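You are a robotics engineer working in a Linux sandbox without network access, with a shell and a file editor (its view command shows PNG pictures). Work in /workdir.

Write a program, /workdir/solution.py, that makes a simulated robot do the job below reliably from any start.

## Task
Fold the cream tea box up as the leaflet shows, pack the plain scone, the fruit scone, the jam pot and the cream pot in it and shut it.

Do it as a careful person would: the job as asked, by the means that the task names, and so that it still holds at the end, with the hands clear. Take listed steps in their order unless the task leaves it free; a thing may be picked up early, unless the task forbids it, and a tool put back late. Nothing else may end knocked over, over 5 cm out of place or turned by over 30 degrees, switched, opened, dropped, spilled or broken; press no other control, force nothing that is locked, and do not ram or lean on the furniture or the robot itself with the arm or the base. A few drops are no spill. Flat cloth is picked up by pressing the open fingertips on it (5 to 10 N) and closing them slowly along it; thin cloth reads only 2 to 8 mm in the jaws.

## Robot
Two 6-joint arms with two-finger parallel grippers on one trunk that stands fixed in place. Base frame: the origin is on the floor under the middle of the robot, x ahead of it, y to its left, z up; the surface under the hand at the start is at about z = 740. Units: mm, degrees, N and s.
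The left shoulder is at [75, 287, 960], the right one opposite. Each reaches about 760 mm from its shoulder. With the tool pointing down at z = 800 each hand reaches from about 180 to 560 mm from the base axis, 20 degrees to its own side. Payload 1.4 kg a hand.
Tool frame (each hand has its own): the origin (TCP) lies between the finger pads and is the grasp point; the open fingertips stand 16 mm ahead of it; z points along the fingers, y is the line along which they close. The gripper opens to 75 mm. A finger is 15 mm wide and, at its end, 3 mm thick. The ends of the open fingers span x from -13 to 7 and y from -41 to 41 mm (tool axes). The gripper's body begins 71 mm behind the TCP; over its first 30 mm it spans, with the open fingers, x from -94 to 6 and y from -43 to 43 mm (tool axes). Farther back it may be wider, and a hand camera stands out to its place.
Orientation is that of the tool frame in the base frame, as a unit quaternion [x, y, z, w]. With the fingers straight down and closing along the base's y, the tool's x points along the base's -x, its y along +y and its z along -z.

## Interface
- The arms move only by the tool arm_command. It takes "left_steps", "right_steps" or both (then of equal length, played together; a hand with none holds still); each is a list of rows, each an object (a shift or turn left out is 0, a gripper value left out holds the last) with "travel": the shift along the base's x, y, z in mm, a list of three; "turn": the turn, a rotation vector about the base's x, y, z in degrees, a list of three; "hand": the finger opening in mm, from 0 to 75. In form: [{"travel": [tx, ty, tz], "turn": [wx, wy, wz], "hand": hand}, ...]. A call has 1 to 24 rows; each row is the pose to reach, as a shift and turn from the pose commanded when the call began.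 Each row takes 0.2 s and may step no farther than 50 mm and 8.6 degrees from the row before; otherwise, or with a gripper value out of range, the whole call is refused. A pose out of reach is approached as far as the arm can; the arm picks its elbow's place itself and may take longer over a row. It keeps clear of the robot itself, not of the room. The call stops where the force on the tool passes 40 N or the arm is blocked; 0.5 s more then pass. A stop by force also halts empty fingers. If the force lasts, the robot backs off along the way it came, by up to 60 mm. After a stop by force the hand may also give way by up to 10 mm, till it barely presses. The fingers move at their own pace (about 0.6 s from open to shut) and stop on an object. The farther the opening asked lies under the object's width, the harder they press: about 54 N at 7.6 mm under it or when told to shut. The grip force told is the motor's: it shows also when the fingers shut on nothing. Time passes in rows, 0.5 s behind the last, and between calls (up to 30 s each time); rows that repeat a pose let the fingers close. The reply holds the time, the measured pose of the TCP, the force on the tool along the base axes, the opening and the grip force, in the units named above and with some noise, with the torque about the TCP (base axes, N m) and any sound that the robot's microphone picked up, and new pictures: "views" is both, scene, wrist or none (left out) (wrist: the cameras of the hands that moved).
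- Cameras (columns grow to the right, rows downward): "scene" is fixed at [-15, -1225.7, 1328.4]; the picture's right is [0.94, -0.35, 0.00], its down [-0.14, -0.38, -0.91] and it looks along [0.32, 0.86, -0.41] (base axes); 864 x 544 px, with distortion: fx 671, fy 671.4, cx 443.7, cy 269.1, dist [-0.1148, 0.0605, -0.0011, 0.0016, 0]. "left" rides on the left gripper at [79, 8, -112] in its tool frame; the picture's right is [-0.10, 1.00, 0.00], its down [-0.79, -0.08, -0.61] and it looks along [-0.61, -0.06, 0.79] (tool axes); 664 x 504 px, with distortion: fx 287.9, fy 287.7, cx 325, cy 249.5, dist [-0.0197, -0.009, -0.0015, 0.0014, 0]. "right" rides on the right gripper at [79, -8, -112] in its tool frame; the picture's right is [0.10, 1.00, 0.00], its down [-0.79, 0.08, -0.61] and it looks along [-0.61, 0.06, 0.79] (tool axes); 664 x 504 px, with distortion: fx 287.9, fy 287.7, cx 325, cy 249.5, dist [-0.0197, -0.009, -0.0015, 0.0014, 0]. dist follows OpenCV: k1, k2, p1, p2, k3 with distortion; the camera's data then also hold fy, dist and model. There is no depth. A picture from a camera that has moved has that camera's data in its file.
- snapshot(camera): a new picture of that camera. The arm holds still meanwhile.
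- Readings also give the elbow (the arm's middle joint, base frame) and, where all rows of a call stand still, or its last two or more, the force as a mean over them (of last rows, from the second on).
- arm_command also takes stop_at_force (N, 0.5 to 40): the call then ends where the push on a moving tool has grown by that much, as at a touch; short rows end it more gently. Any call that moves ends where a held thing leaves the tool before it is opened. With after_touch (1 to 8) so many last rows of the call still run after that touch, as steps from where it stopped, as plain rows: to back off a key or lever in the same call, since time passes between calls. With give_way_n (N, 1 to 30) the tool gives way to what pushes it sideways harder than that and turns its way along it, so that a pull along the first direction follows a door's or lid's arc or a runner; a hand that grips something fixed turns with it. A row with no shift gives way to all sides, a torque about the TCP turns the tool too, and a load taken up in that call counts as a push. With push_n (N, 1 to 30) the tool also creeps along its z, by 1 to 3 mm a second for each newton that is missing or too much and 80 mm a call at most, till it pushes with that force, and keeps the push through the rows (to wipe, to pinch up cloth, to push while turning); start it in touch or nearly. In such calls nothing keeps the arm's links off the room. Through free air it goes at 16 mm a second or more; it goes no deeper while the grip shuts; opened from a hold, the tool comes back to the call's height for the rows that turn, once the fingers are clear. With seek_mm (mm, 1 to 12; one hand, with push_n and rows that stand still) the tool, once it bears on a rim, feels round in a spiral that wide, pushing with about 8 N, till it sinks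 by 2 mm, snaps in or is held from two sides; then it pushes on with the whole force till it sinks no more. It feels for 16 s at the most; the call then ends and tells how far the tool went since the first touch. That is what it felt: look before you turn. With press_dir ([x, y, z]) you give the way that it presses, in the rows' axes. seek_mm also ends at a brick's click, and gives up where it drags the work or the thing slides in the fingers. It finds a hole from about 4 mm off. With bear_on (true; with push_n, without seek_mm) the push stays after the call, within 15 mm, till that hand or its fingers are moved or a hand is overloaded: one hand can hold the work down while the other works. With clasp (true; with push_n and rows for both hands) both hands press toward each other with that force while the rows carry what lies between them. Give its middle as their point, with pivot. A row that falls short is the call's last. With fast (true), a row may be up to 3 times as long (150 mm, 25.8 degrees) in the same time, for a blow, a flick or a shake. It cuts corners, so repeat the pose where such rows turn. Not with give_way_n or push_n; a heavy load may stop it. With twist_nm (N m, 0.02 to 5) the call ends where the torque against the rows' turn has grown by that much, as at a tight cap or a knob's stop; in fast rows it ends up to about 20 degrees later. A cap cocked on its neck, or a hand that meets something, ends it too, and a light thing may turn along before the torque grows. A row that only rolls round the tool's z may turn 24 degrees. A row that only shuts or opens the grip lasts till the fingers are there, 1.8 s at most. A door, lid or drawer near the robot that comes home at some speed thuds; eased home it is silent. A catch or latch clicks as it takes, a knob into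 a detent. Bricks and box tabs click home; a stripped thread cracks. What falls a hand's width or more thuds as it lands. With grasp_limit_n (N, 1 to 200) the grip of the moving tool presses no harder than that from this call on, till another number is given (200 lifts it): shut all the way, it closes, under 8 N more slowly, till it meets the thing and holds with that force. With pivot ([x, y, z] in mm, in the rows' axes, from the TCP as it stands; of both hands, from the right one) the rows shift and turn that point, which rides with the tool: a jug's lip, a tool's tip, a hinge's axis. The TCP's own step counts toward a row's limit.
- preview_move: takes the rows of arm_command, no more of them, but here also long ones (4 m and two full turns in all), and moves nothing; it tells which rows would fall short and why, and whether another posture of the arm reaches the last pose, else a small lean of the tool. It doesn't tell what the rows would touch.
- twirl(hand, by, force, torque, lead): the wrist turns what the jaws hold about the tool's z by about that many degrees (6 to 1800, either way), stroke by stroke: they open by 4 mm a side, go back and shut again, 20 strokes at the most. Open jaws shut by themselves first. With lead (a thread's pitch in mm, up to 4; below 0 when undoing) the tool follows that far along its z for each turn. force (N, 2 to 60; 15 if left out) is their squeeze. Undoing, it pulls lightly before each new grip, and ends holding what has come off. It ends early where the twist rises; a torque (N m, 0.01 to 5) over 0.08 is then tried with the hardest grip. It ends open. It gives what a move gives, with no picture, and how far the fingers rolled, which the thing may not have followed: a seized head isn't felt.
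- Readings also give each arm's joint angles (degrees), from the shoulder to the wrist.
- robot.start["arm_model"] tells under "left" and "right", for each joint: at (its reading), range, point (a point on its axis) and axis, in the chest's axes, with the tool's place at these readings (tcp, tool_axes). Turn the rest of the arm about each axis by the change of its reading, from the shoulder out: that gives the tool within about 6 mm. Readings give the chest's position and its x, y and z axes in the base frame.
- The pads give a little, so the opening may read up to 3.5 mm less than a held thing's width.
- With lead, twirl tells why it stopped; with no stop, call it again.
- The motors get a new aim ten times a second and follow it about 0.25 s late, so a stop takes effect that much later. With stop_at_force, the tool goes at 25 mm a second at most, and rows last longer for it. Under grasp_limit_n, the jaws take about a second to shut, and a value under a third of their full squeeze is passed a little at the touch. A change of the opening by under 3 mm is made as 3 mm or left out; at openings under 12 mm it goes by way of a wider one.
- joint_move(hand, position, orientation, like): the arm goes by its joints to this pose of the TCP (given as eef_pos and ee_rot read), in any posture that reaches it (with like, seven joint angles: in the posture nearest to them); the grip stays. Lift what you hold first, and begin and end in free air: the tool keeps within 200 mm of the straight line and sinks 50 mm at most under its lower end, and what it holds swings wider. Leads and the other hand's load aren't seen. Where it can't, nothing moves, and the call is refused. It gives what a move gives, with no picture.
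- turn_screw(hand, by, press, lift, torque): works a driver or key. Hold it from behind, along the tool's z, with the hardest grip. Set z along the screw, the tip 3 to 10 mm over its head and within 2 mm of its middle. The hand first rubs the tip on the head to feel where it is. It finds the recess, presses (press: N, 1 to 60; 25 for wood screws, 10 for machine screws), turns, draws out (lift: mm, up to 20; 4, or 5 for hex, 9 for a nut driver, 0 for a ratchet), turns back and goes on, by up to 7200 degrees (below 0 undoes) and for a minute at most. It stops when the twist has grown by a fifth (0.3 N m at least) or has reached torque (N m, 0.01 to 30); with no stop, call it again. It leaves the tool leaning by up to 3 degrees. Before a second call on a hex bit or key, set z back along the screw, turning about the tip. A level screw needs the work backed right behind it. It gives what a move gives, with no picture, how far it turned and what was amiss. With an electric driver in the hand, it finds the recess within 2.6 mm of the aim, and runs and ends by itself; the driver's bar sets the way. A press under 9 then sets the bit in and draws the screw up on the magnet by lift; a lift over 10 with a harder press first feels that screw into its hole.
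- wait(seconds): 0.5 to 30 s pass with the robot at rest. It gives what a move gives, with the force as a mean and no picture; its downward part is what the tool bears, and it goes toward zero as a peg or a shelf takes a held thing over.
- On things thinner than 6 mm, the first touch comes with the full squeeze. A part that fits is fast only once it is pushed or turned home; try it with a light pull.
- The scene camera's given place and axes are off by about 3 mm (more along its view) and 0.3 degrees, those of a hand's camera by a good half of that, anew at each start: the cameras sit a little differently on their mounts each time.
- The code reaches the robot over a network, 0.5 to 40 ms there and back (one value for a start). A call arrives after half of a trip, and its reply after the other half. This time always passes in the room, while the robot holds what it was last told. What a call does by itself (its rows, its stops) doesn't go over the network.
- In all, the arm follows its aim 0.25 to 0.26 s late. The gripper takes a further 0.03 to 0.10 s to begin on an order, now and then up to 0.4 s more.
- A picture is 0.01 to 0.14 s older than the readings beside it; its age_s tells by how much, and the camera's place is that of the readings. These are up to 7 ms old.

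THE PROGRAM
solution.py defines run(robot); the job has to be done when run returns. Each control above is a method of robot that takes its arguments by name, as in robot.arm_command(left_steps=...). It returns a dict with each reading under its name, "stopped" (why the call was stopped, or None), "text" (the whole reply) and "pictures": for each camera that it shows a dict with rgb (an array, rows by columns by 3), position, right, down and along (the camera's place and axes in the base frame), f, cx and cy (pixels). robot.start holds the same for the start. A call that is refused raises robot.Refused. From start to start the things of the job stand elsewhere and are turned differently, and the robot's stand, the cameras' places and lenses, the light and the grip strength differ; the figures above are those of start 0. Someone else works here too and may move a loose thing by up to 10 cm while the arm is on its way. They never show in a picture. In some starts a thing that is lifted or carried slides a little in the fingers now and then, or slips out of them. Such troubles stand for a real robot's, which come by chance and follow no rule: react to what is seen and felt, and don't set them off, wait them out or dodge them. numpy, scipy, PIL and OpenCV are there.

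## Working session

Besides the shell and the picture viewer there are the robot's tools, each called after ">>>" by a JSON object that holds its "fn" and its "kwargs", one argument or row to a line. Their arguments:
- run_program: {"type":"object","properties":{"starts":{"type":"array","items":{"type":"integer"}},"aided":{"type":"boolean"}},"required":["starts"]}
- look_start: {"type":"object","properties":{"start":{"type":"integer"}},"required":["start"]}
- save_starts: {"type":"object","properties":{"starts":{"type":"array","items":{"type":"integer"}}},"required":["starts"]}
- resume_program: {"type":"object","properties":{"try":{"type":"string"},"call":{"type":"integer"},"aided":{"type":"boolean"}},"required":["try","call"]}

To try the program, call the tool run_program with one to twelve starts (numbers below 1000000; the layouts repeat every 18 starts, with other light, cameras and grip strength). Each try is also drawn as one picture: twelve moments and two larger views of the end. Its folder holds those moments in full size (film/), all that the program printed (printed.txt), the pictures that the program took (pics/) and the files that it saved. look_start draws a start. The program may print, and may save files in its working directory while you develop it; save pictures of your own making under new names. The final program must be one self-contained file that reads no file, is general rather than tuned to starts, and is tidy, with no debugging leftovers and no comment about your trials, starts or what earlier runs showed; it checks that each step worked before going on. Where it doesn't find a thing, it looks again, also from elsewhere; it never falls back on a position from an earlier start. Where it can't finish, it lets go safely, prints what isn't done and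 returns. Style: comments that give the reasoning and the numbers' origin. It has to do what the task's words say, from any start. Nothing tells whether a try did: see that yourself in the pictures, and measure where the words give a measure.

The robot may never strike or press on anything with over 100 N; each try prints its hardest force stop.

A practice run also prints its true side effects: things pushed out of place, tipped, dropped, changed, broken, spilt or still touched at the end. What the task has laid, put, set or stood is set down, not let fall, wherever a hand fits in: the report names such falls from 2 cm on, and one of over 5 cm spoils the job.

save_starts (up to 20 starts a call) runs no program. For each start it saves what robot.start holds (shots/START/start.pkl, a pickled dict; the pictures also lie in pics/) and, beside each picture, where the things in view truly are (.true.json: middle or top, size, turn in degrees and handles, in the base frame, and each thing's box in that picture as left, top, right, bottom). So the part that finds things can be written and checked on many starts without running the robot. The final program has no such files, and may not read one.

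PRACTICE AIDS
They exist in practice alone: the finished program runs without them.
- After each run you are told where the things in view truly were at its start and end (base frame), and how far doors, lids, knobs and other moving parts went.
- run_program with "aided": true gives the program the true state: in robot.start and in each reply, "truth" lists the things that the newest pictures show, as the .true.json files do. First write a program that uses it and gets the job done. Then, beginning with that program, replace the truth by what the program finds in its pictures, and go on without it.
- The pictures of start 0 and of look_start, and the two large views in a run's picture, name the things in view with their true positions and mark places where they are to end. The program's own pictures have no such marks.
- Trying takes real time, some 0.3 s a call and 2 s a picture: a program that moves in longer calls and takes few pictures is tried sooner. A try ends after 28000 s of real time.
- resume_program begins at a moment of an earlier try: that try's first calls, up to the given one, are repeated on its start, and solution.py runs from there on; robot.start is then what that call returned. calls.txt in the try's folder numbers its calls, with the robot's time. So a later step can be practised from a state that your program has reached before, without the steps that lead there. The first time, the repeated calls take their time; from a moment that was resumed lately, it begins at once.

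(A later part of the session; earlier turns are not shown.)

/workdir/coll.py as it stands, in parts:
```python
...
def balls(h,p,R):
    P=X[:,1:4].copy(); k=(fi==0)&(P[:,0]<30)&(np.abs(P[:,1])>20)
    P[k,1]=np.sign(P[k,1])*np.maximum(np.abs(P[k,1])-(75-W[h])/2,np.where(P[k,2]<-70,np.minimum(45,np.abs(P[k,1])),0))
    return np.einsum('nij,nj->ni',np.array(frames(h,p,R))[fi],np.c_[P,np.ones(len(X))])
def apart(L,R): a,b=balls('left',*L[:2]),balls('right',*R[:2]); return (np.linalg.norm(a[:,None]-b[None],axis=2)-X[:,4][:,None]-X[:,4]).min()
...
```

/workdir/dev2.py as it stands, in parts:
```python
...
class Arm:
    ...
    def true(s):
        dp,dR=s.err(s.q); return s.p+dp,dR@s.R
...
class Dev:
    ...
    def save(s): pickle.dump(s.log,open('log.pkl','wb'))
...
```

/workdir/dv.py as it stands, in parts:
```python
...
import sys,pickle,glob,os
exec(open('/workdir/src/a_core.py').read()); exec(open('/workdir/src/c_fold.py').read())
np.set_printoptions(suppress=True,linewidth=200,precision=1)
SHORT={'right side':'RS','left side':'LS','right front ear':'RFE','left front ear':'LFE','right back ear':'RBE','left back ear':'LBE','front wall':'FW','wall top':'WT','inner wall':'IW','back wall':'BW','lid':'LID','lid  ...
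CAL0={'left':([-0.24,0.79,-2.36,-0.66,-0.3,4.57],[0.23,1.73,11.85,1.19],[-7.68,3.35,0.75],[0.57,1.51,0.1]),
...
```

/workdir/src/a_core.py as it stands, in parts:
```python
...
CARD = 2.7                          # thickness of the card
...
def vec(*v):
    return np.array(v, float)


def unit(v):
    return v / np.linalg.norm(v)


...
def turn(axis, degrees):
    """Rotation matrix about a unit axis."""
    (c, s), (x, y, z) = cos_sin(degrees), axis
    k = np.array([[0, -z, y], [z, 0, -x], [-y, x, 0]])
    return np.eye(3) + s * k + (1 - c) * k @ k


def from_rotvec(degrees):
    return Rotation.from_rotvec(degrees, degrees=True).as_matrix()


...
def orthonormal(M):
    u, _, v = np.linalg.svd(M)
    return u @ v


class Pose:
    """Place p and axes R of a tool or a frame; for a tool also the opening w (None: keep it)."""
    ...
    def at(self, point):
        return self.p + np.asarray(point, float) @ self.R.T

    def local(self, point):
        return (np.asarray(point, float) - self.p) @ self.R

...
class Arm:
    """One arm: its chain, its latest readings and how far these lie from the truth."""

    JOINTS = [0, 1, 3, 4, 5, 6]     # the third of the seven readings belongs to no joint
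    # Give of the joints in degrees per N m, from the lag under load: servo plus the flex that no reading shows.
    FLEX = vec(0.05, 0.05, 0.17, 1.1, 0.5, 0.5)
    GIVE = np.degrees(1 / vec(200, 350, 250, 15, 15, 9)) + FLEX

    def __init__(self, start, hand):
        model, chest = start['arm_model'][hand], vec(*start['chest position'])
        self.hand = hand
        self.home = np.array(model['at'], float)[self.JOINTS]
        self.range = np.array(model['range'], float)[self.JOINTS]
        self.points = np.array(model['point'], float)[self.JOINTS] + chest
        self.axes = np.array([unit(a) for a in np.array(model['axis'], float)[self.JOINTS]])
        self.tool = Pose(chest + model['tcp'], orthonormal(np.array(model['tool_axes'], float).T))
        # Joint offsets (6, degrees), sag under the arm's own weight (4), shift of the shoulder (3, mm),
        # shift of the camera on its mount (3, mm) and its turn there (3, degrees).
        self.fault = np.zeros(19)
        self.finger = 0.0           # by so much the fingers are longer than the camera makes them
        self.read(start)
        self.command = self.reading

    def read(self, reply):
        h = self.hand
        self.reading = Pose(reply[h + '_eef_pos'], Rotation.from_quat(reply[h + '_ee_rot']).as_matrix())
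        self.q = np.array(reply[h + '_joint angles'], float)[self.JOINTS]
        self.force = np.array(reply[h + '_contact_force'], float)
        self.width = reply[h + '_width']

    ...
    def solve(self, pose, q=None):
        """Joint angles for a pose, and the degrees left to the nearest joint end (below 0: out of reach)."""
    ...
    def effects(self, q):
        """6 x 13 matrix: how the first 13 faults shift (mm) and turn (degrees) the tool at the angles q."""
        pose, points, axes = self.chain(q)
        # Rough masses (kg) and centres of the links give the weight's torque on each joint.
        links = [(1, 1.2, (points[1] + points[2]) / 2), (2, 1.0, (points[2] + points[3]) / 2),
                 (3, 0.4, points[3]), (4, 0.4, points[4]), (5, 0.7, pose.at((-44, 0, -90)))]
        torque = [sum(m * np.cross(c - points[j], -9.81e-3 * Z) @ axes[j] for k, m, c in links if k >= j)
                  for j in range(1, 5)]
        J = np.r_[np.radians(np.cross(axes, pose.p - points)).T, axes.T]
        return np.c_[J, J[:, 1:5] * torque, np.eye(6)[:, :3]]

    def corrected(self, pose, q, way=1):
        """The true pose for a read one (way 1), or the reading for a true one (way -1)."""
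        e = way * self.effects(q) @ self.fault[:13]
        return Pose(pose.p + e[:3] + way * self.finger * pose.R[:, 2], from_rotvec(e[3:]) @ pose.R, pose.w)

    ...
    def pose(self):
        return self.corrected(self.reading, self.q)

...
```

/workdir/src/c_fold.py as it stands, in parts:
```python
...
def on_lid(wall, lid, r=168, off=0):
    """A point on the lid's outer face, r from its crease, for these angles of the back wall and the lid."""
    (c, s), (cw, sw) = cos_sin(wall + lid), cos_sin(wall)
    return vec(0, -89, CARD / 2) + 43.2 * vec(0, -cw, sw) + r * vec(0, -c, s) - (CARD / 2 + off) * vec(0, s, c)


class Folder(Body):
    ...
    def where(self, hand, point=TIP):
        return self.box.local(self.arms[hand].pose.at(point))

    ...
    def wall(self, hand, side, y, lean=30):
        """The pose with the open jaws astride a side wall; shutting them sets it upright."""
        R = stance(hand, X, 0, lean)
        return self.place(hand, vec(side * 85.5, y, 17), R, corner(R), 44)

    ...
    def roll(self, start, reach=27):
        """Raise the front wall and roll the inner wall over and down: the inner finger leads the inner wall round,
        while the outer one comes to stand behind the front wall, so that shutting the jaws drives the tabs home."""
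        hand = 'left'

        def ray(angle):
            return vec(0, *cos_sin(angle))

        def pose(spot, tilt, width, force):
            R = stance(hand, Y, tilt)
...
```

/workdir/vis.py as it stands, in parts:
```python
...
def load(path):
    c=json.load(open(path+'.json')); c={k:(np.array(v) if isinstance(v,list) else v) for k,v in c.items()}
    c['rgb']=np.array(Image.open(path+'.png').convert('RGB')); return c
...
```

View /tmp/s.png

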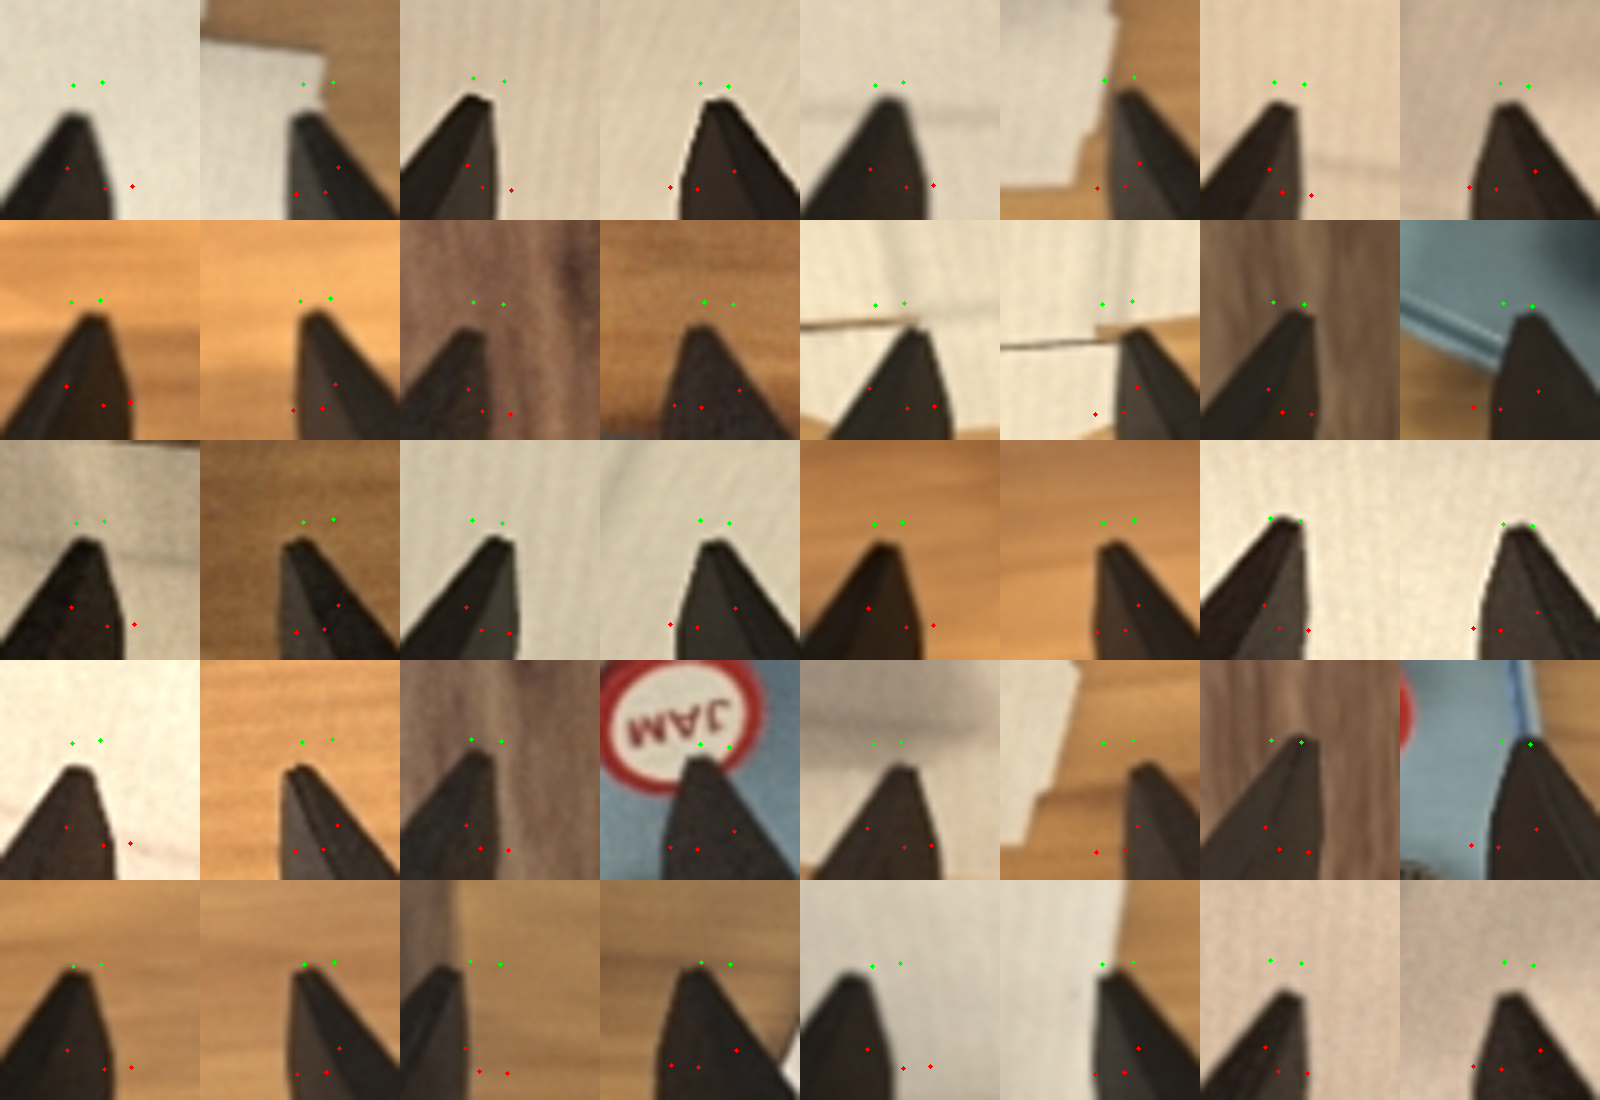

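```bash
cd /workdir; cp src/a_core.py /tmp/a_core_070.py; cat > src/b_sight.py <<'E'


# ---------------------------------------------------------------- the card

def mirrored(half):
    return [half[0]] + [(-x, y) for x, y in half] + half[:0:-1]


# Each panel's parent and its outline as the blank lies flat, the crease to the parent first. The box frame lies on
# the table under the middle of the base, with y toward the front wall. "Far" is its +x side, away from the robot.
PANELS = {'base': (None, mirrored([(84, -89), (84, 89)])),
          'front wall': ('base', mirrored([(85.2, 89), (85.2, 132)])),
          'wall top': ('front wall', mirrored([(81.5, 132), (81.5, 138.7)])),
          'inner wall': ('wall top', mirrored([(81.5, 138.7), (78, 178.4)])),
          'back wall': ('base', mirrored([(84, -89), (84, -132.2)])),
          'lid': ('back wall', mirrored([(79.5, -132.2), (79.5, -300.2)])),
          'flap': ('lid', mirrored([(75, -300.2), (63, -334.3)]))}
SIDES = {1: 'far', -1: 'near'}
for s, side in SIDES.items():
    for name, parent, outline in (
            (' side', side + ' side', [(84, 85.6), (84, -85.6), (127, -85.6), (127, 85.6)]),
            (' front ear', side + ' side', [(125, 85.6), (86.4, 85.6), (86.4, 139.8), (116, 139.8), (125, 122)]),
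            (' back ear', side + ' side', [(125, -85.6), (86.4, -85.6), (86.4, -135.6), (116, -135.6), (125, -118)]),
            (' wing', 'lid', [(79.5, -295), (79.5, -136.3), (92, -143.5), (104, -158), (113, -177), (113, -282.5)]),
            (' tab', 'inner wall', [(29, 178.4), (63, 178.4), (63, 181.2), (29, 181.2)])):
        PANELS[side + name] = ('base' if name == ' side' else parent, [(s * x, y) for x, y in outline])


class Card:
    """The blank as slabs on hinges. Their faces are white, and their cut edges as brown as the table."""

    def __init__(self):
        self.names = list(PANELS)
        self.parents = [parent and self.names.index(parent) for parent, _ in PANELS.values()]
        outlines = [np.c_[outline, np.full(len(outline), CARD / 2)] for _, outline in PANELS.values()]
        self.hinges = np.array([(o[0] + o[1]) / 2 for o in outlines])
        self.axes = np.array([unit(o[1] - o[0]) * np.sign(np.cross(o[1] - o[0], o[2] - o[0])[2]) for o in outlines])
        self.carries = np.eye(len(outlines), dtype=bool)      # [panel, crease]: the crease swings the panel
        planes, marks = [], []
        for i, outline in enumerate(outlines):
            if i:
                self.carries[i] |= self.carries[self.parents[i]]
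            creases = [j for j, parent in enumerate(self.parents) if i in (j, parent)]
            faces = [(*Z, CARD, True), (*-Z, 0, True)]
            for a, b in zip(outline, np.roll(outline, -1, 0)):
                along, length = unit(b - a), np.linalg.norm(b - a)
                out = np.cross(along, Z) * np.sign(np.cross(along, Z) @ (a - outline.mean(0)))
                folded = any(abs(self.axes[j] @ out) + abs((self.hinges[j] - a) @ out) < 0.1 for j in creases)
                faces.append((*out, out @ a, folded))
                marks += [(*(a + along * d + Z * z), *along, i)
                          for d in np.arange(length % 6 / 2 + 3, length - 2, 6) for z in (-CARD / 2, CARD / 2)]
            planes.append(faces + faces[:1] * (8 - len(faces)))
        self.planes, self.marks = np.array(planes, float), np.array(marks)

    def frames(self, box, angles):
        """For each panel the turn and shift that take it from flat to where it is."""
        R, t = [box.R], [box.p]
        for name, parent, hinge, axis in list(zip(self.names, self.parents, self.hinges, self.axes))[1:]:
            R.append(R[parent] @ turn(axis, angles[name]))
            t.append(t[parent] + (R[parent] - R[-1]) @ hinge)
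        return np.array(R), np.array(t)

    def cast(self, frames, origin, rays):
        """How far along each ray it meets the card (inf: never), and whether the card is white there."""
        normals = np.einsum('pij,pfj->pfi', frames[0], self.planes[..., :3])
        room = self.planes[..., 3] + np.einsum('pfi,pi->pf', normals, frames[1] - origin)
        rate = (normals.reshape(-1, 3) @ rays.T + 1e-9).astype(np.float32).reshape(*room.shape, -1)
        reach = room[..., None].astype(np.float32) / rate
        entry = np.where(rate < 0, reach, 0)
        near = entry.max(1)
        near[near >= np.where(rate > 0, reach, np.inf).min(1)] = np.inf
        panel, each = near.argmin(0), np.arange(len(rays))
        depth = near[panel, each]
        return depth, np.isfinite(depth) & (self.planes[panel, entry[panel, :, each].argmax(1), 4] > 0)

    def edges(self, frames, view):
        """Points where the view should show white card end: place, panel, pixel and the way out of the white."""
        panel = self.marks[:, 6].astype(int)
        place, along = (np.einsum('nij,nj->ni', frames[0][panel], self.marks[:, k:k + 3]) for k in (0, 3))
        place += frames[1][panel]
        pixel = view.project(place)
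        out = (view.project(place + along) - pixel) @ [[0, 1], [-1, 0]]
        out /= np.linalg.norm(out, axis=1)[:, None] + 1e-9
        depth = view.camera.local(place)[:, 2]
        k = np.flatnonzero(np.isfinite(view.sample(view.white, pixel)) & (depth > 30))

        def beside(pixels):
            return self.cast(frames, view.camera.p, view.rays(pixel[k] + pixels * out[k]))

        (near, white), (far, also) = beside(0.3), beside(-0.3)
        out[k[white]] *= -1
        k = k[(white != also) & (np.minimum(near, far) > depth[k] - 4)]
        # Blur swallows a strip of white or of brown that is much under two pixels wide.
        k = k[beside(-2)[1] & ~beside(1.3)[1]]
        return place[k], panel[k], pixel[k], out[k]


# ---------------------------------------------------------------- pictures

class View:
    """A picture without its distortion. `slope` tells how the robot's faults shift and turn its camera."""

    def __init__(self, picture, slope):
        self.focal, self.middle = vec(picture['f'], picture['fy']), vec(picture['cx'], picture['cy'])
        lens = np.r_[np.c_[np.diag(self.focal), self.middle], [Z]]
        self.rgb = cv2.undistort(np.asarray(picture['rgb'], np.float32), lens, vec(*picture['dist']))
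        self.given = Pose(picture['position'], orthonormal(np.c_[picture['right'], picture['down'], picture['along']]))
        self.camera, self.slope = self.given, slope
        self.own = np.zeros(6)      # what is left over for this picture alone, chiefly play in the joints
        # Light and shade change the brightness tenfold but leave blue over red alone: about 0.47 on the wood,
        # 1.7 times that on the card and 3 times that on the trays.
        red, _, blue = np.moveaxis(cv2.GaussianBlur(self.rgb, (0, 0), 0.7) + 1, 2, 0)
        wood = (blue / red)[(blue < 0.62 * red) & (red > 90)]
        wood = np.median(wood) if len(wood) > 5000 else 0.47
        self.tint = blue / red / wood
        # The grippers are as grey as the card but far darker; thin dark lines are the card's own cut edges.
        dark = ((red < 0.36 * np.percentile(red, 90)) & (self.tint > 1.2) | (red < 8)).astype(np.uint8)
        self.dark = cv2.dilate(cv2.morphologyEx(dark, cv2.MORPH_OPEN, np.ones((7, 7))), np.ones((5, 5))) > 0
        self.white = np.where(self.dark | (self.tint > 2.3), np.nan, blue - 1.3 * wood * red).astype(np.float32)

    def aim(self, faults):
        twist = self.slope @ faults + self.own
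        self.camera = Pose(self.given.p + twist[:3], from_rotvec(twist[3:]) @ self.given.R)

    def project(self, places):
        seen = self.camera.local(places)
        return seen[..., :2] / np.maximum(seen[..., 2:], 1) * self.focal + self.middle

    def rays(self, pixels):
        flat = (pixels - self.middle) / self.focal
        return np.concatenate([flat, np.ones_like(flat[..., :1])], -1) @ self.camera.R.T

    def ground(self, pixels, height):
        rays = self.rays(pixels)
        return self.camera.p + rays * (height - self.camera.p[2]) / rays[..., 2:]

    @staticmethod
    def sample(image, pixels):
        """The image at the pixels; nan outside it."""
        if not pixels.size:
            return np.zeros(pixels.shape[:-1])
        grid = pixels.reshape(len(pixels), -1, 2).astype(np.float32)
        values = cv2.remap(image, grid, None, cv2.INTER_LINEAR, borderValue=(np.nan,) * 3)
        return values.reshape(pixels.shape[:-1] + image.shape[2:])

    def steps(self, pixels, out, radius):
        """Where within the radius the white ends, along `out`, and how clearly: 0 to 1, or nan if that is hidden."""
        offsets = np.arange(-radius - 2, radius + 2.1, 0.5)
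        line = self.sample(self.white, pixels[:, None] + offsets[:, None] * out[:, None])
        inner, outer = line[:, :-6], line[:, 6:]
        clear = np.nan_to_num((inner > 0) * (inner - outer) / (np.abs(inner) + np.abs(outer) + 8))
        drop = np.nan_to_num(line[:, 1:-5] - line[:, 5:-1])
        best, each = (drop * clear.clip(0))[:, 1:-1].argmax(1) + 1, np.arange(len(line))
        a, b, c = (drop[each, best + k] for k in (-1, 0, 1))
        offset = offsets[3 + best] + np.clip(0.25 * (c - a) / np.maximum(2 * b - a - c, 1e-3), -0.5, 0.5)
        return offset, np.where(np.isnan(inner + outer)[:, len(offsets) // 2 - 3], np.nan, clear[each, best])

    def rates(self, places, out):
        """Pixels along `out` for each mm that a place moves, and for each mm and degree that the camera does."""
        seen = self.camera.local(places)
        across = out * self.focal / seen[:, 2:]
        rate = np.c_[across, -(across * seen[:, :2]).sum(1) / seen[:, 2]] @ self.camera.R.T
        return rate, -np.c_[rate, np.radians(np.cross(places - self.camera.p, rate))]

    def fingertip(self, guess):
        """The pixel of the fingertip that points up the picture near the guess, or None."""
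        grid = guess + np.stack(np.meshgrid(np.arange(-16, 16, 0.25), np.arange(-12, 22, 0.25)), -1)
        red = self.sample(self.rgb, grid)[..., 0]
        finger, behind = np.percentile(red, 12), np.median(red[:40])
        count, labels = cv2.connectedComponents((red < (finger + behind) / 2).astype(np.uint8))
        rows, columns = np.nonzero(labels == np.bincount(labels[-1], minlength=count + 1)[1:].argmax() + 1)
        if behind < 2.2 * finger or not len(rows) or rows.min() == 0:
            return None
        # The tip is 3 mm, some 6 pixels, wide: its top 3 pixels cover about 18.
        top = rows < rows.min() + 12
        return grid[0, 0] + vec(columns[top].mean(), rows[top].mean()) / 4 if 10 < top.sum() / 16 < 26 else None


class Sight:
    """Keeps the box's pose, its creases' angles and the robot's faults in step with the pictures."""

    SLOTS = {'left': slice(0, 22), 'right': slice(22, 44), 'scene': slice(44, 50)}
    FINGERTIP = vec(4.5, 39, 16)    # what a hand's camera sees as the end of an open finger

    def __init__(self, arms):
        self.arms, self.card = arms, Card()
        self.box, self.angles = None, dict.fromkeys(self.card.names[1:], 0.0)
        self.faults = np.r_[Arm.USUAL, Arm.USUAL, np.zeros(6)]
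        self.doubt = np.diag(np.r_[Arm.SPREAD, Arm.SPREAD, [4] * 3, [0.3] * 3] ** 2)
        for hand, arm in arms.items():
            arm.fault = self.faults[self.SLOTS[hand]]

    def view(self, camera, picture):
        slope, arm = np.zeros((6, len(self.faults))), self.arms.get(camera)
        slope[:, self.SLOTS[camera]] = arm.camera_effects(picture['position']) if arm else np.eye(6)
        view = View(picture, slope)
        view.aim(self.faults)
        return view

    def mount(self, hand, view):
        """Learn from the open fingertips in its picture how a hand's camera sits. Tells whether both showed."""
        arm, mount = self.arms[hand], np.arange(len(self.faults))[self.SLOTS[hand]][-6:]
        view.camera = view.given
        tips = arm.reading.at([self.FINGERTIP * (1, k, 1) for k in (-1, 1)])
        guesses = view.project(tips)
        found = [view.fingertip(guess) for guess in guesses]
        seen = arm.width > 74 and all(pixel is not None for pixel in found)
        if seen:
            J = np.zeros((4, len(self.faults)))
            J[:, mount] = view.rates(tips.repeat(2, 0), np.tile(np.eye(2), (2, 1)))[1] @ view.slope[:, mount]
            gain = self.doubt @ J.T @ np.linalg.inv(J @ self.doubt @ J.T + 0.5 ** 2 * np.eye(4))
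            self.faults += gain @ ((found - guesses).ravel() - J @ self.faults)
            self.doubt -= gain @ J @ self.doubt
        view.aim(self.faults)
        return seen

    def search(self, views, box, shift, swing):
        """The pose within `shift` mm and `swing` degrees of the box that best puts card inside its outline and
        table outside, and the share of the outline where that holds."""
        for margin, step, twist in ((8, 10, 3), (3, 2.5, 0.75)):
            frames = self.card.frames(box, self.angles)
            grid = np.arange(-shift, shift + 0.1, step)
            shifts = np.stack(np.meshgrid(grid, grid, 0), -1).reshape(-1, 3).astype(np.float32)
            turns = np.arange(-swing, swing + 0.1, twist)
            score, count = np.zeros((len(turns), len(shifts))), 1
            for view in views:
                places, _, _, out = self.card.edges(frames, view.whole())
                out = margin * out @ view.camera.R[:, :2].T
                (_, white), (depth, _) = (self.card.cast(frames, view.camera.p, places + k * out - view.camera.p)
                                          for k in (-1, 1))
                pairs = np.stack([places - out, places + out])[:, white & np.isinf(depth)][:, ::2]
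                colour = np.sign(view.white)
                for i, angle in enumerate(turns):
                    turned = box.p + (pairs - box.p) @ turn(Z, angle).T
                    inner, outer = (np.nan_to_num(view.sample(colour, view.project(shifts[:, None] + p))) for p in turned)
                    score[i] += (inner - outer).sum(1) / 2
                count += pairs.shape[1]
            i, k = np.unravel_index(score.argmax(), score.shape)
            box, shift, swing = Pose(box.p + shifts[k], turn(Z, turns[i]) @ box.R), step, twist
        return box, score.max() / count

    def scan(self, views, trials):
        """Of the trial angles, adopt those whose edges the views show best."""
        def score(trial):
            frames = self.card.frames(self.box, {**self.angles, **trial})
            total = 0
            for view in views:
                offset, clear = view.steps(*self.card.edges(frames, view)[2:], 2.5)
                total += np.nansum(np.minimum(clear, 0.6) * (1 - (offset / 4) ** 2) - 0.25)
            return total

        self.angles.update(max(trials, key=score))

    def fit(self, views, radii, leave=(), learn=True):
        """Bring faults, pose and angles into the best agreement with the edges, seeking these ever nearer.
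        Panels swung by the creases in `leave` don't count. Gives the share of edges met in each view."""
        names, n = self.card.names, len(self.faults)
        first = n + 2 + len(names)
        # Unknowns: faults, box (x, y, yaw), angles, each view's own twist. A crease creeps 3 degrees between looks.
        prior = np.diag(np.r_[np.zeros(n), 30, 30, 10, [0.01 if 'tab' in name else 3 for name in names[1:]],
                              np.tile([0.8, 0.8, 0.8, 0.2, 0.2, 0.2], len(views))] ** 2)
        prior[:n, :n] = self.doubt
        weight, faults = np.linalg.inv(prior), self.faults.copy()
        moved = np.r_[np.zeros(first), np.ravel([view.own for view in views])]
        counts = ~self.card.carries[:, [names.index(name) for name in leave]].any(1)
        for radius in radii:
            R, t = frames = self.card.frames(self.box, self.angles)
            axes, hinges = np.einsum('pij,pj->pi', R, self.card.axes), np.einsum('pij,pj->pi', R, self.card.hinges) + t
            axes[0], hinges[0] = Z, self.box.p
            rows, misses, shares = [], [], []
            for i, view in enumerate(views):
                places, panel, pixels, out = self.card.edges(frames, view)
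                offset, clear = view.steps(pixels, out, radius)
                k = (clear > 0.3) & counts[panel]
                shares.append((k & (np.abs(offset) < 1.2)).sum() / ((np.isfinite(clear) & counts[panel]).sum() + 10))
                rate, twist = view.rates(places[k], out[k])
                swing = np.einsum('npi,ni->np', np.cross(axes, places[k, None] - hinges), rate)
                J = np.zeros((k.sum(), len(moved)))
                J[:, :first] = np.c_[twist @ view.slope, rate[:, :2], np.radians(swing) * self.card.carries[panel[k]]]
                J[:, first + 6 * i:first + 6 * i + 6] = twist
                rows.append(J)
                misses.append(offset[k])
            J, miss, step = np.concatenate(rows), np.concatenate(misses), np.zeros(len(moved))
            scale = max(0.6, radius / 4)
            for _ in range(4):
                # Cauchy weights: an edge that belongs to something else pulls hardly at all.
                trust = 1 / (scale ** 2 + (miss - J @ step) ** 2) / 2
                normal = J.T @ (J * trust[:, None]) + weight
                step = np.linalg.solve(normal, J.T @ (trust * miss) - weight @ moved)
            moved += step
            self.box = Pose(self.box.p + (*step[n:n + 2], 0), turn(Z, step[n + 2]) @ self.box.R)
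            for name, change in zip(names[1:], step[n + 3:first]):
                self.angles[name] += change
            for view, own in zip(views, moved[first:].reshape(-1, 6)):
                view.own = own.copy()
                view.aim(faults + moved[:n])
        if learn:
            self.faults += moved[:n]
            self.doubt = np.linalg.inv(normal)[:n, :n]
        else:
            for view in views:
                view.own += view.slope @ moved[:n]
        return shares
E
python3 - <<'E'
import re
p='/workdir/src/a_core.py'; s=open(p).read()
s=s.replace("""    GIVE = np.degrees(1 / vec(200, 350, 250, 15, 15, 9)) + FLEX
""","""    GIVE = np.degrees(1 / vec(200, 350, 250, 15, 15, 9)) + FLEX
    # The faults that part the readings from the truth: joint offsets (6, degrees), sag under the arm's own weight
    # (4, degrees per N m), shifts of the shoulder and of the tool (3 + 3, mm), and the camera's shift and turn on
    # its mount (3 mm + 3 degrees). Each has a usual value and a spread.
    USUAL = np.r_[np.zeros(6), FLEX[1:5], np.zeros(12)]
    SPREAD = np.r_[1, 1, 1.5, 1.5, 1.5, 4, 0.05, 0.1, 0.4, 0.4, [5] * 3, [1.5] * 3, [2] * 3, [0.2] * 3]
""")
s=s.replace("""        # Joint offsets (6, degrees), sag under the arm's own weight (4), shift of the shoulder (3, mm),
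        # shift of the camera on its mount (3, mm) and its turn there (3, degrees).
        self.fault = np.zeros(19)
        self.finger = 0.0           # by so much the fingers are longer than the camera makes them
""","""        self.fault = self.USUAL
""")
s=s.replace('''"""6 x 13 matrix: how the first 13 faults''','''"""6 x 16 matrix: how the first 16 faults''')
s=s.replace("""        return np.c_[J, J[:, 1:5] * torque, np.eye(6)[:, :3]]
""","""        return np.c_[J, J[:, 1:5] * torque, np.eye(6, 3), np.eye(6, 3) @ pose.R]

    def camera_effects(self, camera):
        \"\"\"How all the faults shift and turn the hand's camera, which is now read to be at that place.\"\"\"
        effects = self.effects(self.q)
        effects[:3] += np.radians(np.cross(effects[3:].T, camera - self.reading.p)).T
        return np.c_[effects, np.kron(np.eye(2), self.reading.R)]
""")
s=s.replace("""self.fault[:13]
        return Pose(pose.p + e[:3] + way * self.finger * pose.R[:, 2], from""","""self.fault[:16]
        return Pose(pose.p + e[:3], from""")
open(p,'w').write(s)
E
python3 - <<'E'
import pickle
log=pickle.load(open('/workdir/runs/003_start0/log.pkl','rb'))
print(len(log),log[1].keys(),log[1]['reply']['pictures'].keys())
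import numpy as np
from scipy.spatial.transform import Rotation as Rot
np.set_printoptions(suppress=True,linewidth=200,precision=2)
for l in log[:31:2]:
    r=l['reply']
    print(*[(h,np.array(r[h+'_eef_pos']),(Rot.from_quat(r[h+'_ee_rot'])*Rot.from_euler('y',180,degrees=True)).as_rotvec(degrees=True).round(),(r['pictures'][h]['position']-r[h+'_eef_pos'])@Rot.from_quat(r[h+'_ee_rot']).as_matrix()) for h in ('left',) if h in r['pictures']],list(r['pictures']))
E
```

```text
46 dict_keys(['reply', 'cp', 'cR']) dict_keys(['scene', 'left'])
[]
('left', array([486.6,  30. , 848.3]), array([-18.,   5.,  85.]), array([  78.79,    7.4 , -113.59])) ['left']
('left', array([356.6,  53.4, 857.6]), array([ 15., -15.,  53.]), array([  78.22,    7.76, -113.39])) ['scene', 'left']
('left', array([ 444.2, -106.8,  837. ]), array([-34.,  -7., -13.]), array([  78.39,    7.36, -113.67])) ['left']
('left', array([428.4,  56.9, 859.8]), array([-10.,   3., -24.]), array([  78.7 ,    8.49, -113.36])) ['left']
('left', array([444.1, -28.5, 818.2]), array([  2.,  -6., -66.]), array([  79.05,    8.26, -113.68])) ['scene', 'left']
('left', array([375.4,  47.7, 832.1]), array([  -8.,  -25., -155.]), array([  79.66,    7.75, -113.57])) ['left']
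('left', array([355.7,  43. , 818.4]), array([  19.,   16., -116.]), array([  79.61,    7.67, -113.28])) ['left']
('left', array([387.2,   2.5, 803.8]), array([  28.,   -6., -166.]), array([  79.68,    7.38, -113.02])) ['scene', 'left']
('left', array([325.8,  60.1, 822.4]), array([  40.,   52., -129.]), array([  80.14,    7.31, -112.99])) ['left']
('left', array([386.3, -14.2, 835. ]), array([  72.,   -4., -153.]), array([  80.19,    7.46, -112.64])) ['left']
('left', array([373.6,  60.3, 837. ]), array([  16.,   28., -105.]), array([  79.84,    7.68, -113.42])) ['scene', 'left']
['scene', 'right']
['right']
['right']
['scene', 'right']
```

```bash
cd /workdir; python3 - <<'E'
p='/workdir/src/b_sight.py'; s=open(p).read()
s=s.replace('''    def edges(self, frames, view):
''','''    def edges(self, frames, view, anywhere=False):
''')
s=s.replace("np.flatnonzero(np.isfinite(view.sample(view.white, pixel)) & (depth > 30))","np.flatnonzero((np.isfinite(view.sample(view.white, pixel)) | anywhere) & (depth > 30))")
s=s.replace("self.card.edges(frames, view.whole())","self.card.edges(frames, view, anywhere=True)")
s=s.replace('''        slope, arm = np.zeros((6, len(self.faults))), self.arms.get(camera)
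        slope[:, self.SLOTS[camera]] = arm.camera_effects(picture['position']) if arm else np.eye(6)
        view = View(picture, slope)
''','''        view, arm = View(picture, np.zeros((6, len(self.faults)))), self.arms.get(camera)
        if arm:
            # The camera's place is reckoned from the tool's, so that the two cannot drift apart.
            view.given.p = arm.reading.p - view.given.R @ self.levers.setdefault(camera, view.given.local(arm.reading.p))
        view.slope[:, self.SLOTS[camera]] = arm.camera_effects(view.given.p) if arm else np.eye(6)
''')
s=s.replace("self.arms, self.card = arms, Card()","self.arms, self.card, self.levers = arms, Card(), {}")
open(p,'w').write(s)
E
cat > vd.py <<'E'
# offline helpers for the vision code
import sys,pickle,json,time,glob,os
for f in ('a_core','b_sight'): exec(compile(open(f'/workdir/src/{f}.py').read(),f'/workdir/src/{f}.py','exec'))
from PIL import Image
np.set_printoptions(suppress=True,linewidth=220,precision=2)
def start(n): return pickle.load(open(f'/workdir/shots/{n}/start.pkl','rb'))
def things(n): return {t['name']:t for c in('scene','left','right') for t in json.load(open(f'/workdir/shots/{n}/pics/000_{c}.true.json'))['things']}
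def overlay(S,v,K=2,radius=2,crop=True):
    im=cv2.resize(np.clip(v.rgb,0,255).astype(np.uint8),None,fx=K,fy=K,interpolation=cv2.INTER_CUBIC)
    m=cv2.resize(np.isnan(v.white).astype(np.uint8),None,fx=K,fy=K,interpolation=cv2.INTER_NEAREST)>0; im[m]=im[m]*0.7+(0,0,50)
    _,_,uv,out=S.card.edges(S.card.frames(S.box,S.angles),v)
    if not len(uv): return im
    off,cl=v.steps(uv,out,radius)
    for q,o,c in zip(uv,off,cl): cv2.circle(im,tuple(((q+.5)*K*16-8).astype(int)),20,(0,0,255) if c!=c else (0,200,0) if c>.3 and abs(o)<1.2 else (255,0,0),-1,cv2.LINE_AA,4)
    if crop:
        a=np.maximum(uv.min(0)-25,0).astype(int)*K; b=(uv.max(0)+25).astype(int)*K; im=im[a[1]:b[1],a[0]:b[0]]
    return im
def montage(ims,cols,w,path='/tmp/s.png',labels=None):
    ims=[cv2.resize(i,None,fx=min(w/i.shape[1],w*.76/i.shape[0]),fy=min(w/i.shape[1],w*.76/i.shape[0]),interpolation=cv2.INTER_AREA) for i in ims]
    rows=[]
    for r in range(0,len(ims),cols):
        h=max(i.shape[0] for i in ims[r:r+cols]); row=np.zeros((h,w*cols,3),np.uint8)
        for k,i in enumerate(ims[r:r+cols]):
            row[:i.shape[0],k*w:k*w+i.shape[1]]=i
            if labels: cv2.putText(row,str(labels[r+k]),(k*w+3,14),0,.5,(0,255,255),1)
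        rows.append(row)
    Image.fromarray(np.vstack(rows)).save(path)
E
cat > /tmp/v1.py <<'E'
exec(open('/workdir/vd.py').read())
ims=[];lab=[]; M=[]
for n in range(18):
    st=start(n); arms={h:Arm(st,h) for h in HANDS}; S=Sight(arms); b=things(n)['cream tea box']
    t=time.time(); V={c:S.view(c,p) for c,p in st['pictures'].items()}
    ok=[S.mount(h,V[h]) for h in HANDS]; M+=[arms[h].fault[16:19].copy() for h,o in zip(HANDS,ok) if o]
    out=[]
    for c,v in V.items():
        box,sc=S.search([v],Pose((430,0,740),np.eye(3)),220,51); out.append(f"{c} {box.p[:2]-b['centre'][:2]} {box.yaw-(b['yaw']%360-180):.1f} s{sc:.2f}")
        if c=='scene': S.box=box
    t1=time.time()-t; sh=S.fit([V['scene']],(6,4,2,2),learn=False)
    print(n,ok,*[arms[h].fault[16:19] for h in HANDS],' | '.join(out),f'{t1:.1f}s',np.round(sh,2),S.box.p[:2]-b['centre'][:2]); ims.append(overlay(S,V['scene'],3)); lab.append(n)
print(np.mean(M,0),np.std(M,0),np.mean(M[::2],0),np.mean(M[1::2],0))
montage(ims,5,390,labels=lab)
E
python3 /tmp/v1.py
```

```text
0 [True, True] [-0.02  1.27  3.02] [-2.45  0.47  4.59] scene [2.  4.5] 0.2 s0.75 | right [ 2.  -5.5] -5.0 s0.68 | left [-18.  22.] -5.8 s0.32 3.8s [0.96] [-0.7 -7.9]
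1 [True, True] [-1.76 -0.4   2.9 ] [-0.79  0.56  2.41] scene [ 7.  -0.5] -1.2 s0.51 | right [ -3. -18.] -2.0 s0.57 | left [-13.  12.] -3.5 s0.43 3.3s [0.82] [ 2.21 -5.25]
2 [True, True] [-0.35 -0.23  0.38] [0.02 1.6  2.22] scene [-2. -6.] 0.5 s0.61 | right [-22.  -13.5] 2.0 s0.36 | left [-32.    1.5] -2.5 s0.26 3.1s [0.95] [ 0.15 -2.23]
3 [True, True] [ 0.66 -1.77  1.01] [-1.95 -0.93  2.12] scene [  6.  -10.5] -0.3 s0.71 | right [-14.  -10.5] 0.5 s0.24 | left [ 1. -3.] -0.3 s0.92 2.5s [0.89] [0.04 1.17]
4 [True, True] [ 0.43  1.35 -0.22] [ 0.05 -0.75  0.38] scene [-1.   7.5] -0.3 s0.93 | right [-26.   -7.5] 0.5 s0.36 | left [-21.  10.] -1.0 s0.35 2.8s [0.91] [-2.82  2.37]
5 [True, True] [-0.47  0.56  2.05] [-2.18 -0.1   0.94] scene [-2.5  1. ] 0.5 s0.52 | right [-20.   -6.5] -2.5 s0.35 | left [12.5 11. ] -1.0 s0.27 2.8s [0.79] [-1.09 -2.71]
6 [True, True] [0.45 1.42 1.1 ] [-0.75  0.95  0.9 ] scene [-4.5  9.5] 0.8 s0.95 | right [-12. -13.] 1.5 s0.34 | left [-2. -3.] -0.8 s0.76 3.2s [0.92] [-0.33  6.59]
7 [True, False] [-1.24 -1.97  3.92] [0. 0. 0.] scene [ 0.  -5.5] -0.5 s0.79 | right [ 7.5 -0.5] -2.0 s0.50 | left [ 7.5 -5.5] 0.2 s0.48 3.2s [0.9] [-4.    4.86]
8 [True, False] [-1.86  1.13  1.4 ] [0. 0. 0.] scene [-1.5 -5. ] 0.3 s0.66 | right [-31.5 -37.5] 4.8 s0.27 | left [-16.5 -32.5] 1.0 s0.39 3.0s [0.95] [ -5.91 -12.31]
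9 [True, True] [-4.37  1.48  6.26] [ 1.07 -0.04  1.09] scene [1. 4.] -0.2 s0.95 | right [-4.   6.5] -1.8 s0.73 | left [-19.   11.5] -0.2 s0.43 3.2s [0.94] [0.41 7.01]
10 [True, True] [-1.68  0.41  4.22] [-0.42 -0.14  0.41] scene [-9.5 -6. ] 0.0 s0.61 | right [ -9.5 -11. ] -1.5 s0.45 | left [-7.   1.5] 4.5 s0.50 2.9s [0.82] [-6.71  0.51]
11 [True, True] [-2.47 -0.32  4.43] [-4.88  1.21  2.84] scene [11.  8.] -0.7 s0.43 | right [-21.5  10.5] 2.3 s0.45 | left [-6.5  8. ] -0.7 s0.43 3.0s [0.94] [-2.03 -7.29]
12 [False, True] [0. 0. 0.] [-2.87 -1.19  3.05] scene [-81.5  98. ] -2.8 s0.25 | right [-51.5   0.5] 4.8 s0.40 | left [-21.5 -19.5] 4.0 s0.27 3.7s [0.17] [-82.55  73.88]
13 [True, True] [-1.82 -0.22  4.56] [-1.14  0.92  0.58] scene [8.5 0.5] -0.0 s0.53 | right [ -9. -17.] -3.0 s0.55 | left [-39.   8.] -2.2 s0.28 3.2s [0.91] [ 7.11 -1.97]
14 [True, True] [-0.1   0.18  0.51] [-2.89  0.74  3.46] scene [  3. -21.] 0.2 s0.71 | right [3.  6.5] -1.2 s0.66 | left [ 0.5 -6. ] 1.0 s0.58 3.2s [0.92] [1.52 1.99]
15 [True, False] [-1.86  0.18  1.65] [0. 0. 0.] scene [-6.5  1.5] -0.5 s0.87 | right [53.5  4. ] -7.2 s0.38 | left [-6.5  6.5] 1.0 s0.45 3.3s [0.87] [-4.36  2.68]
16 [True, True] [-2.78  0.25  3.66] [ 0.74 -0.28  1.73] scene [7.5 4. ] 0.2 s0.89 | right [-15.   11.5] 1.7 s0.65 | left [-7.5  4. ] 6.3 s0.45 3.6s [0.91] [5.59 4.8 ]
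17 [True, True] [-1.16 -0.21  1.59] [0.28 0.18 0.13] scene [-3.5  1.5] 0.0 s0.53 | right [-21.   -3.5] 5.3 s0.58 | left [-16.   4.] -0.8 s0.56 3.4s [0.68] [ 0.29 -1.41]
[-1.21  0.2   2.16] [1.44 0.89 1.58] [-1.35  0.14  2.59] [-1.06  0.25  1.74]
```

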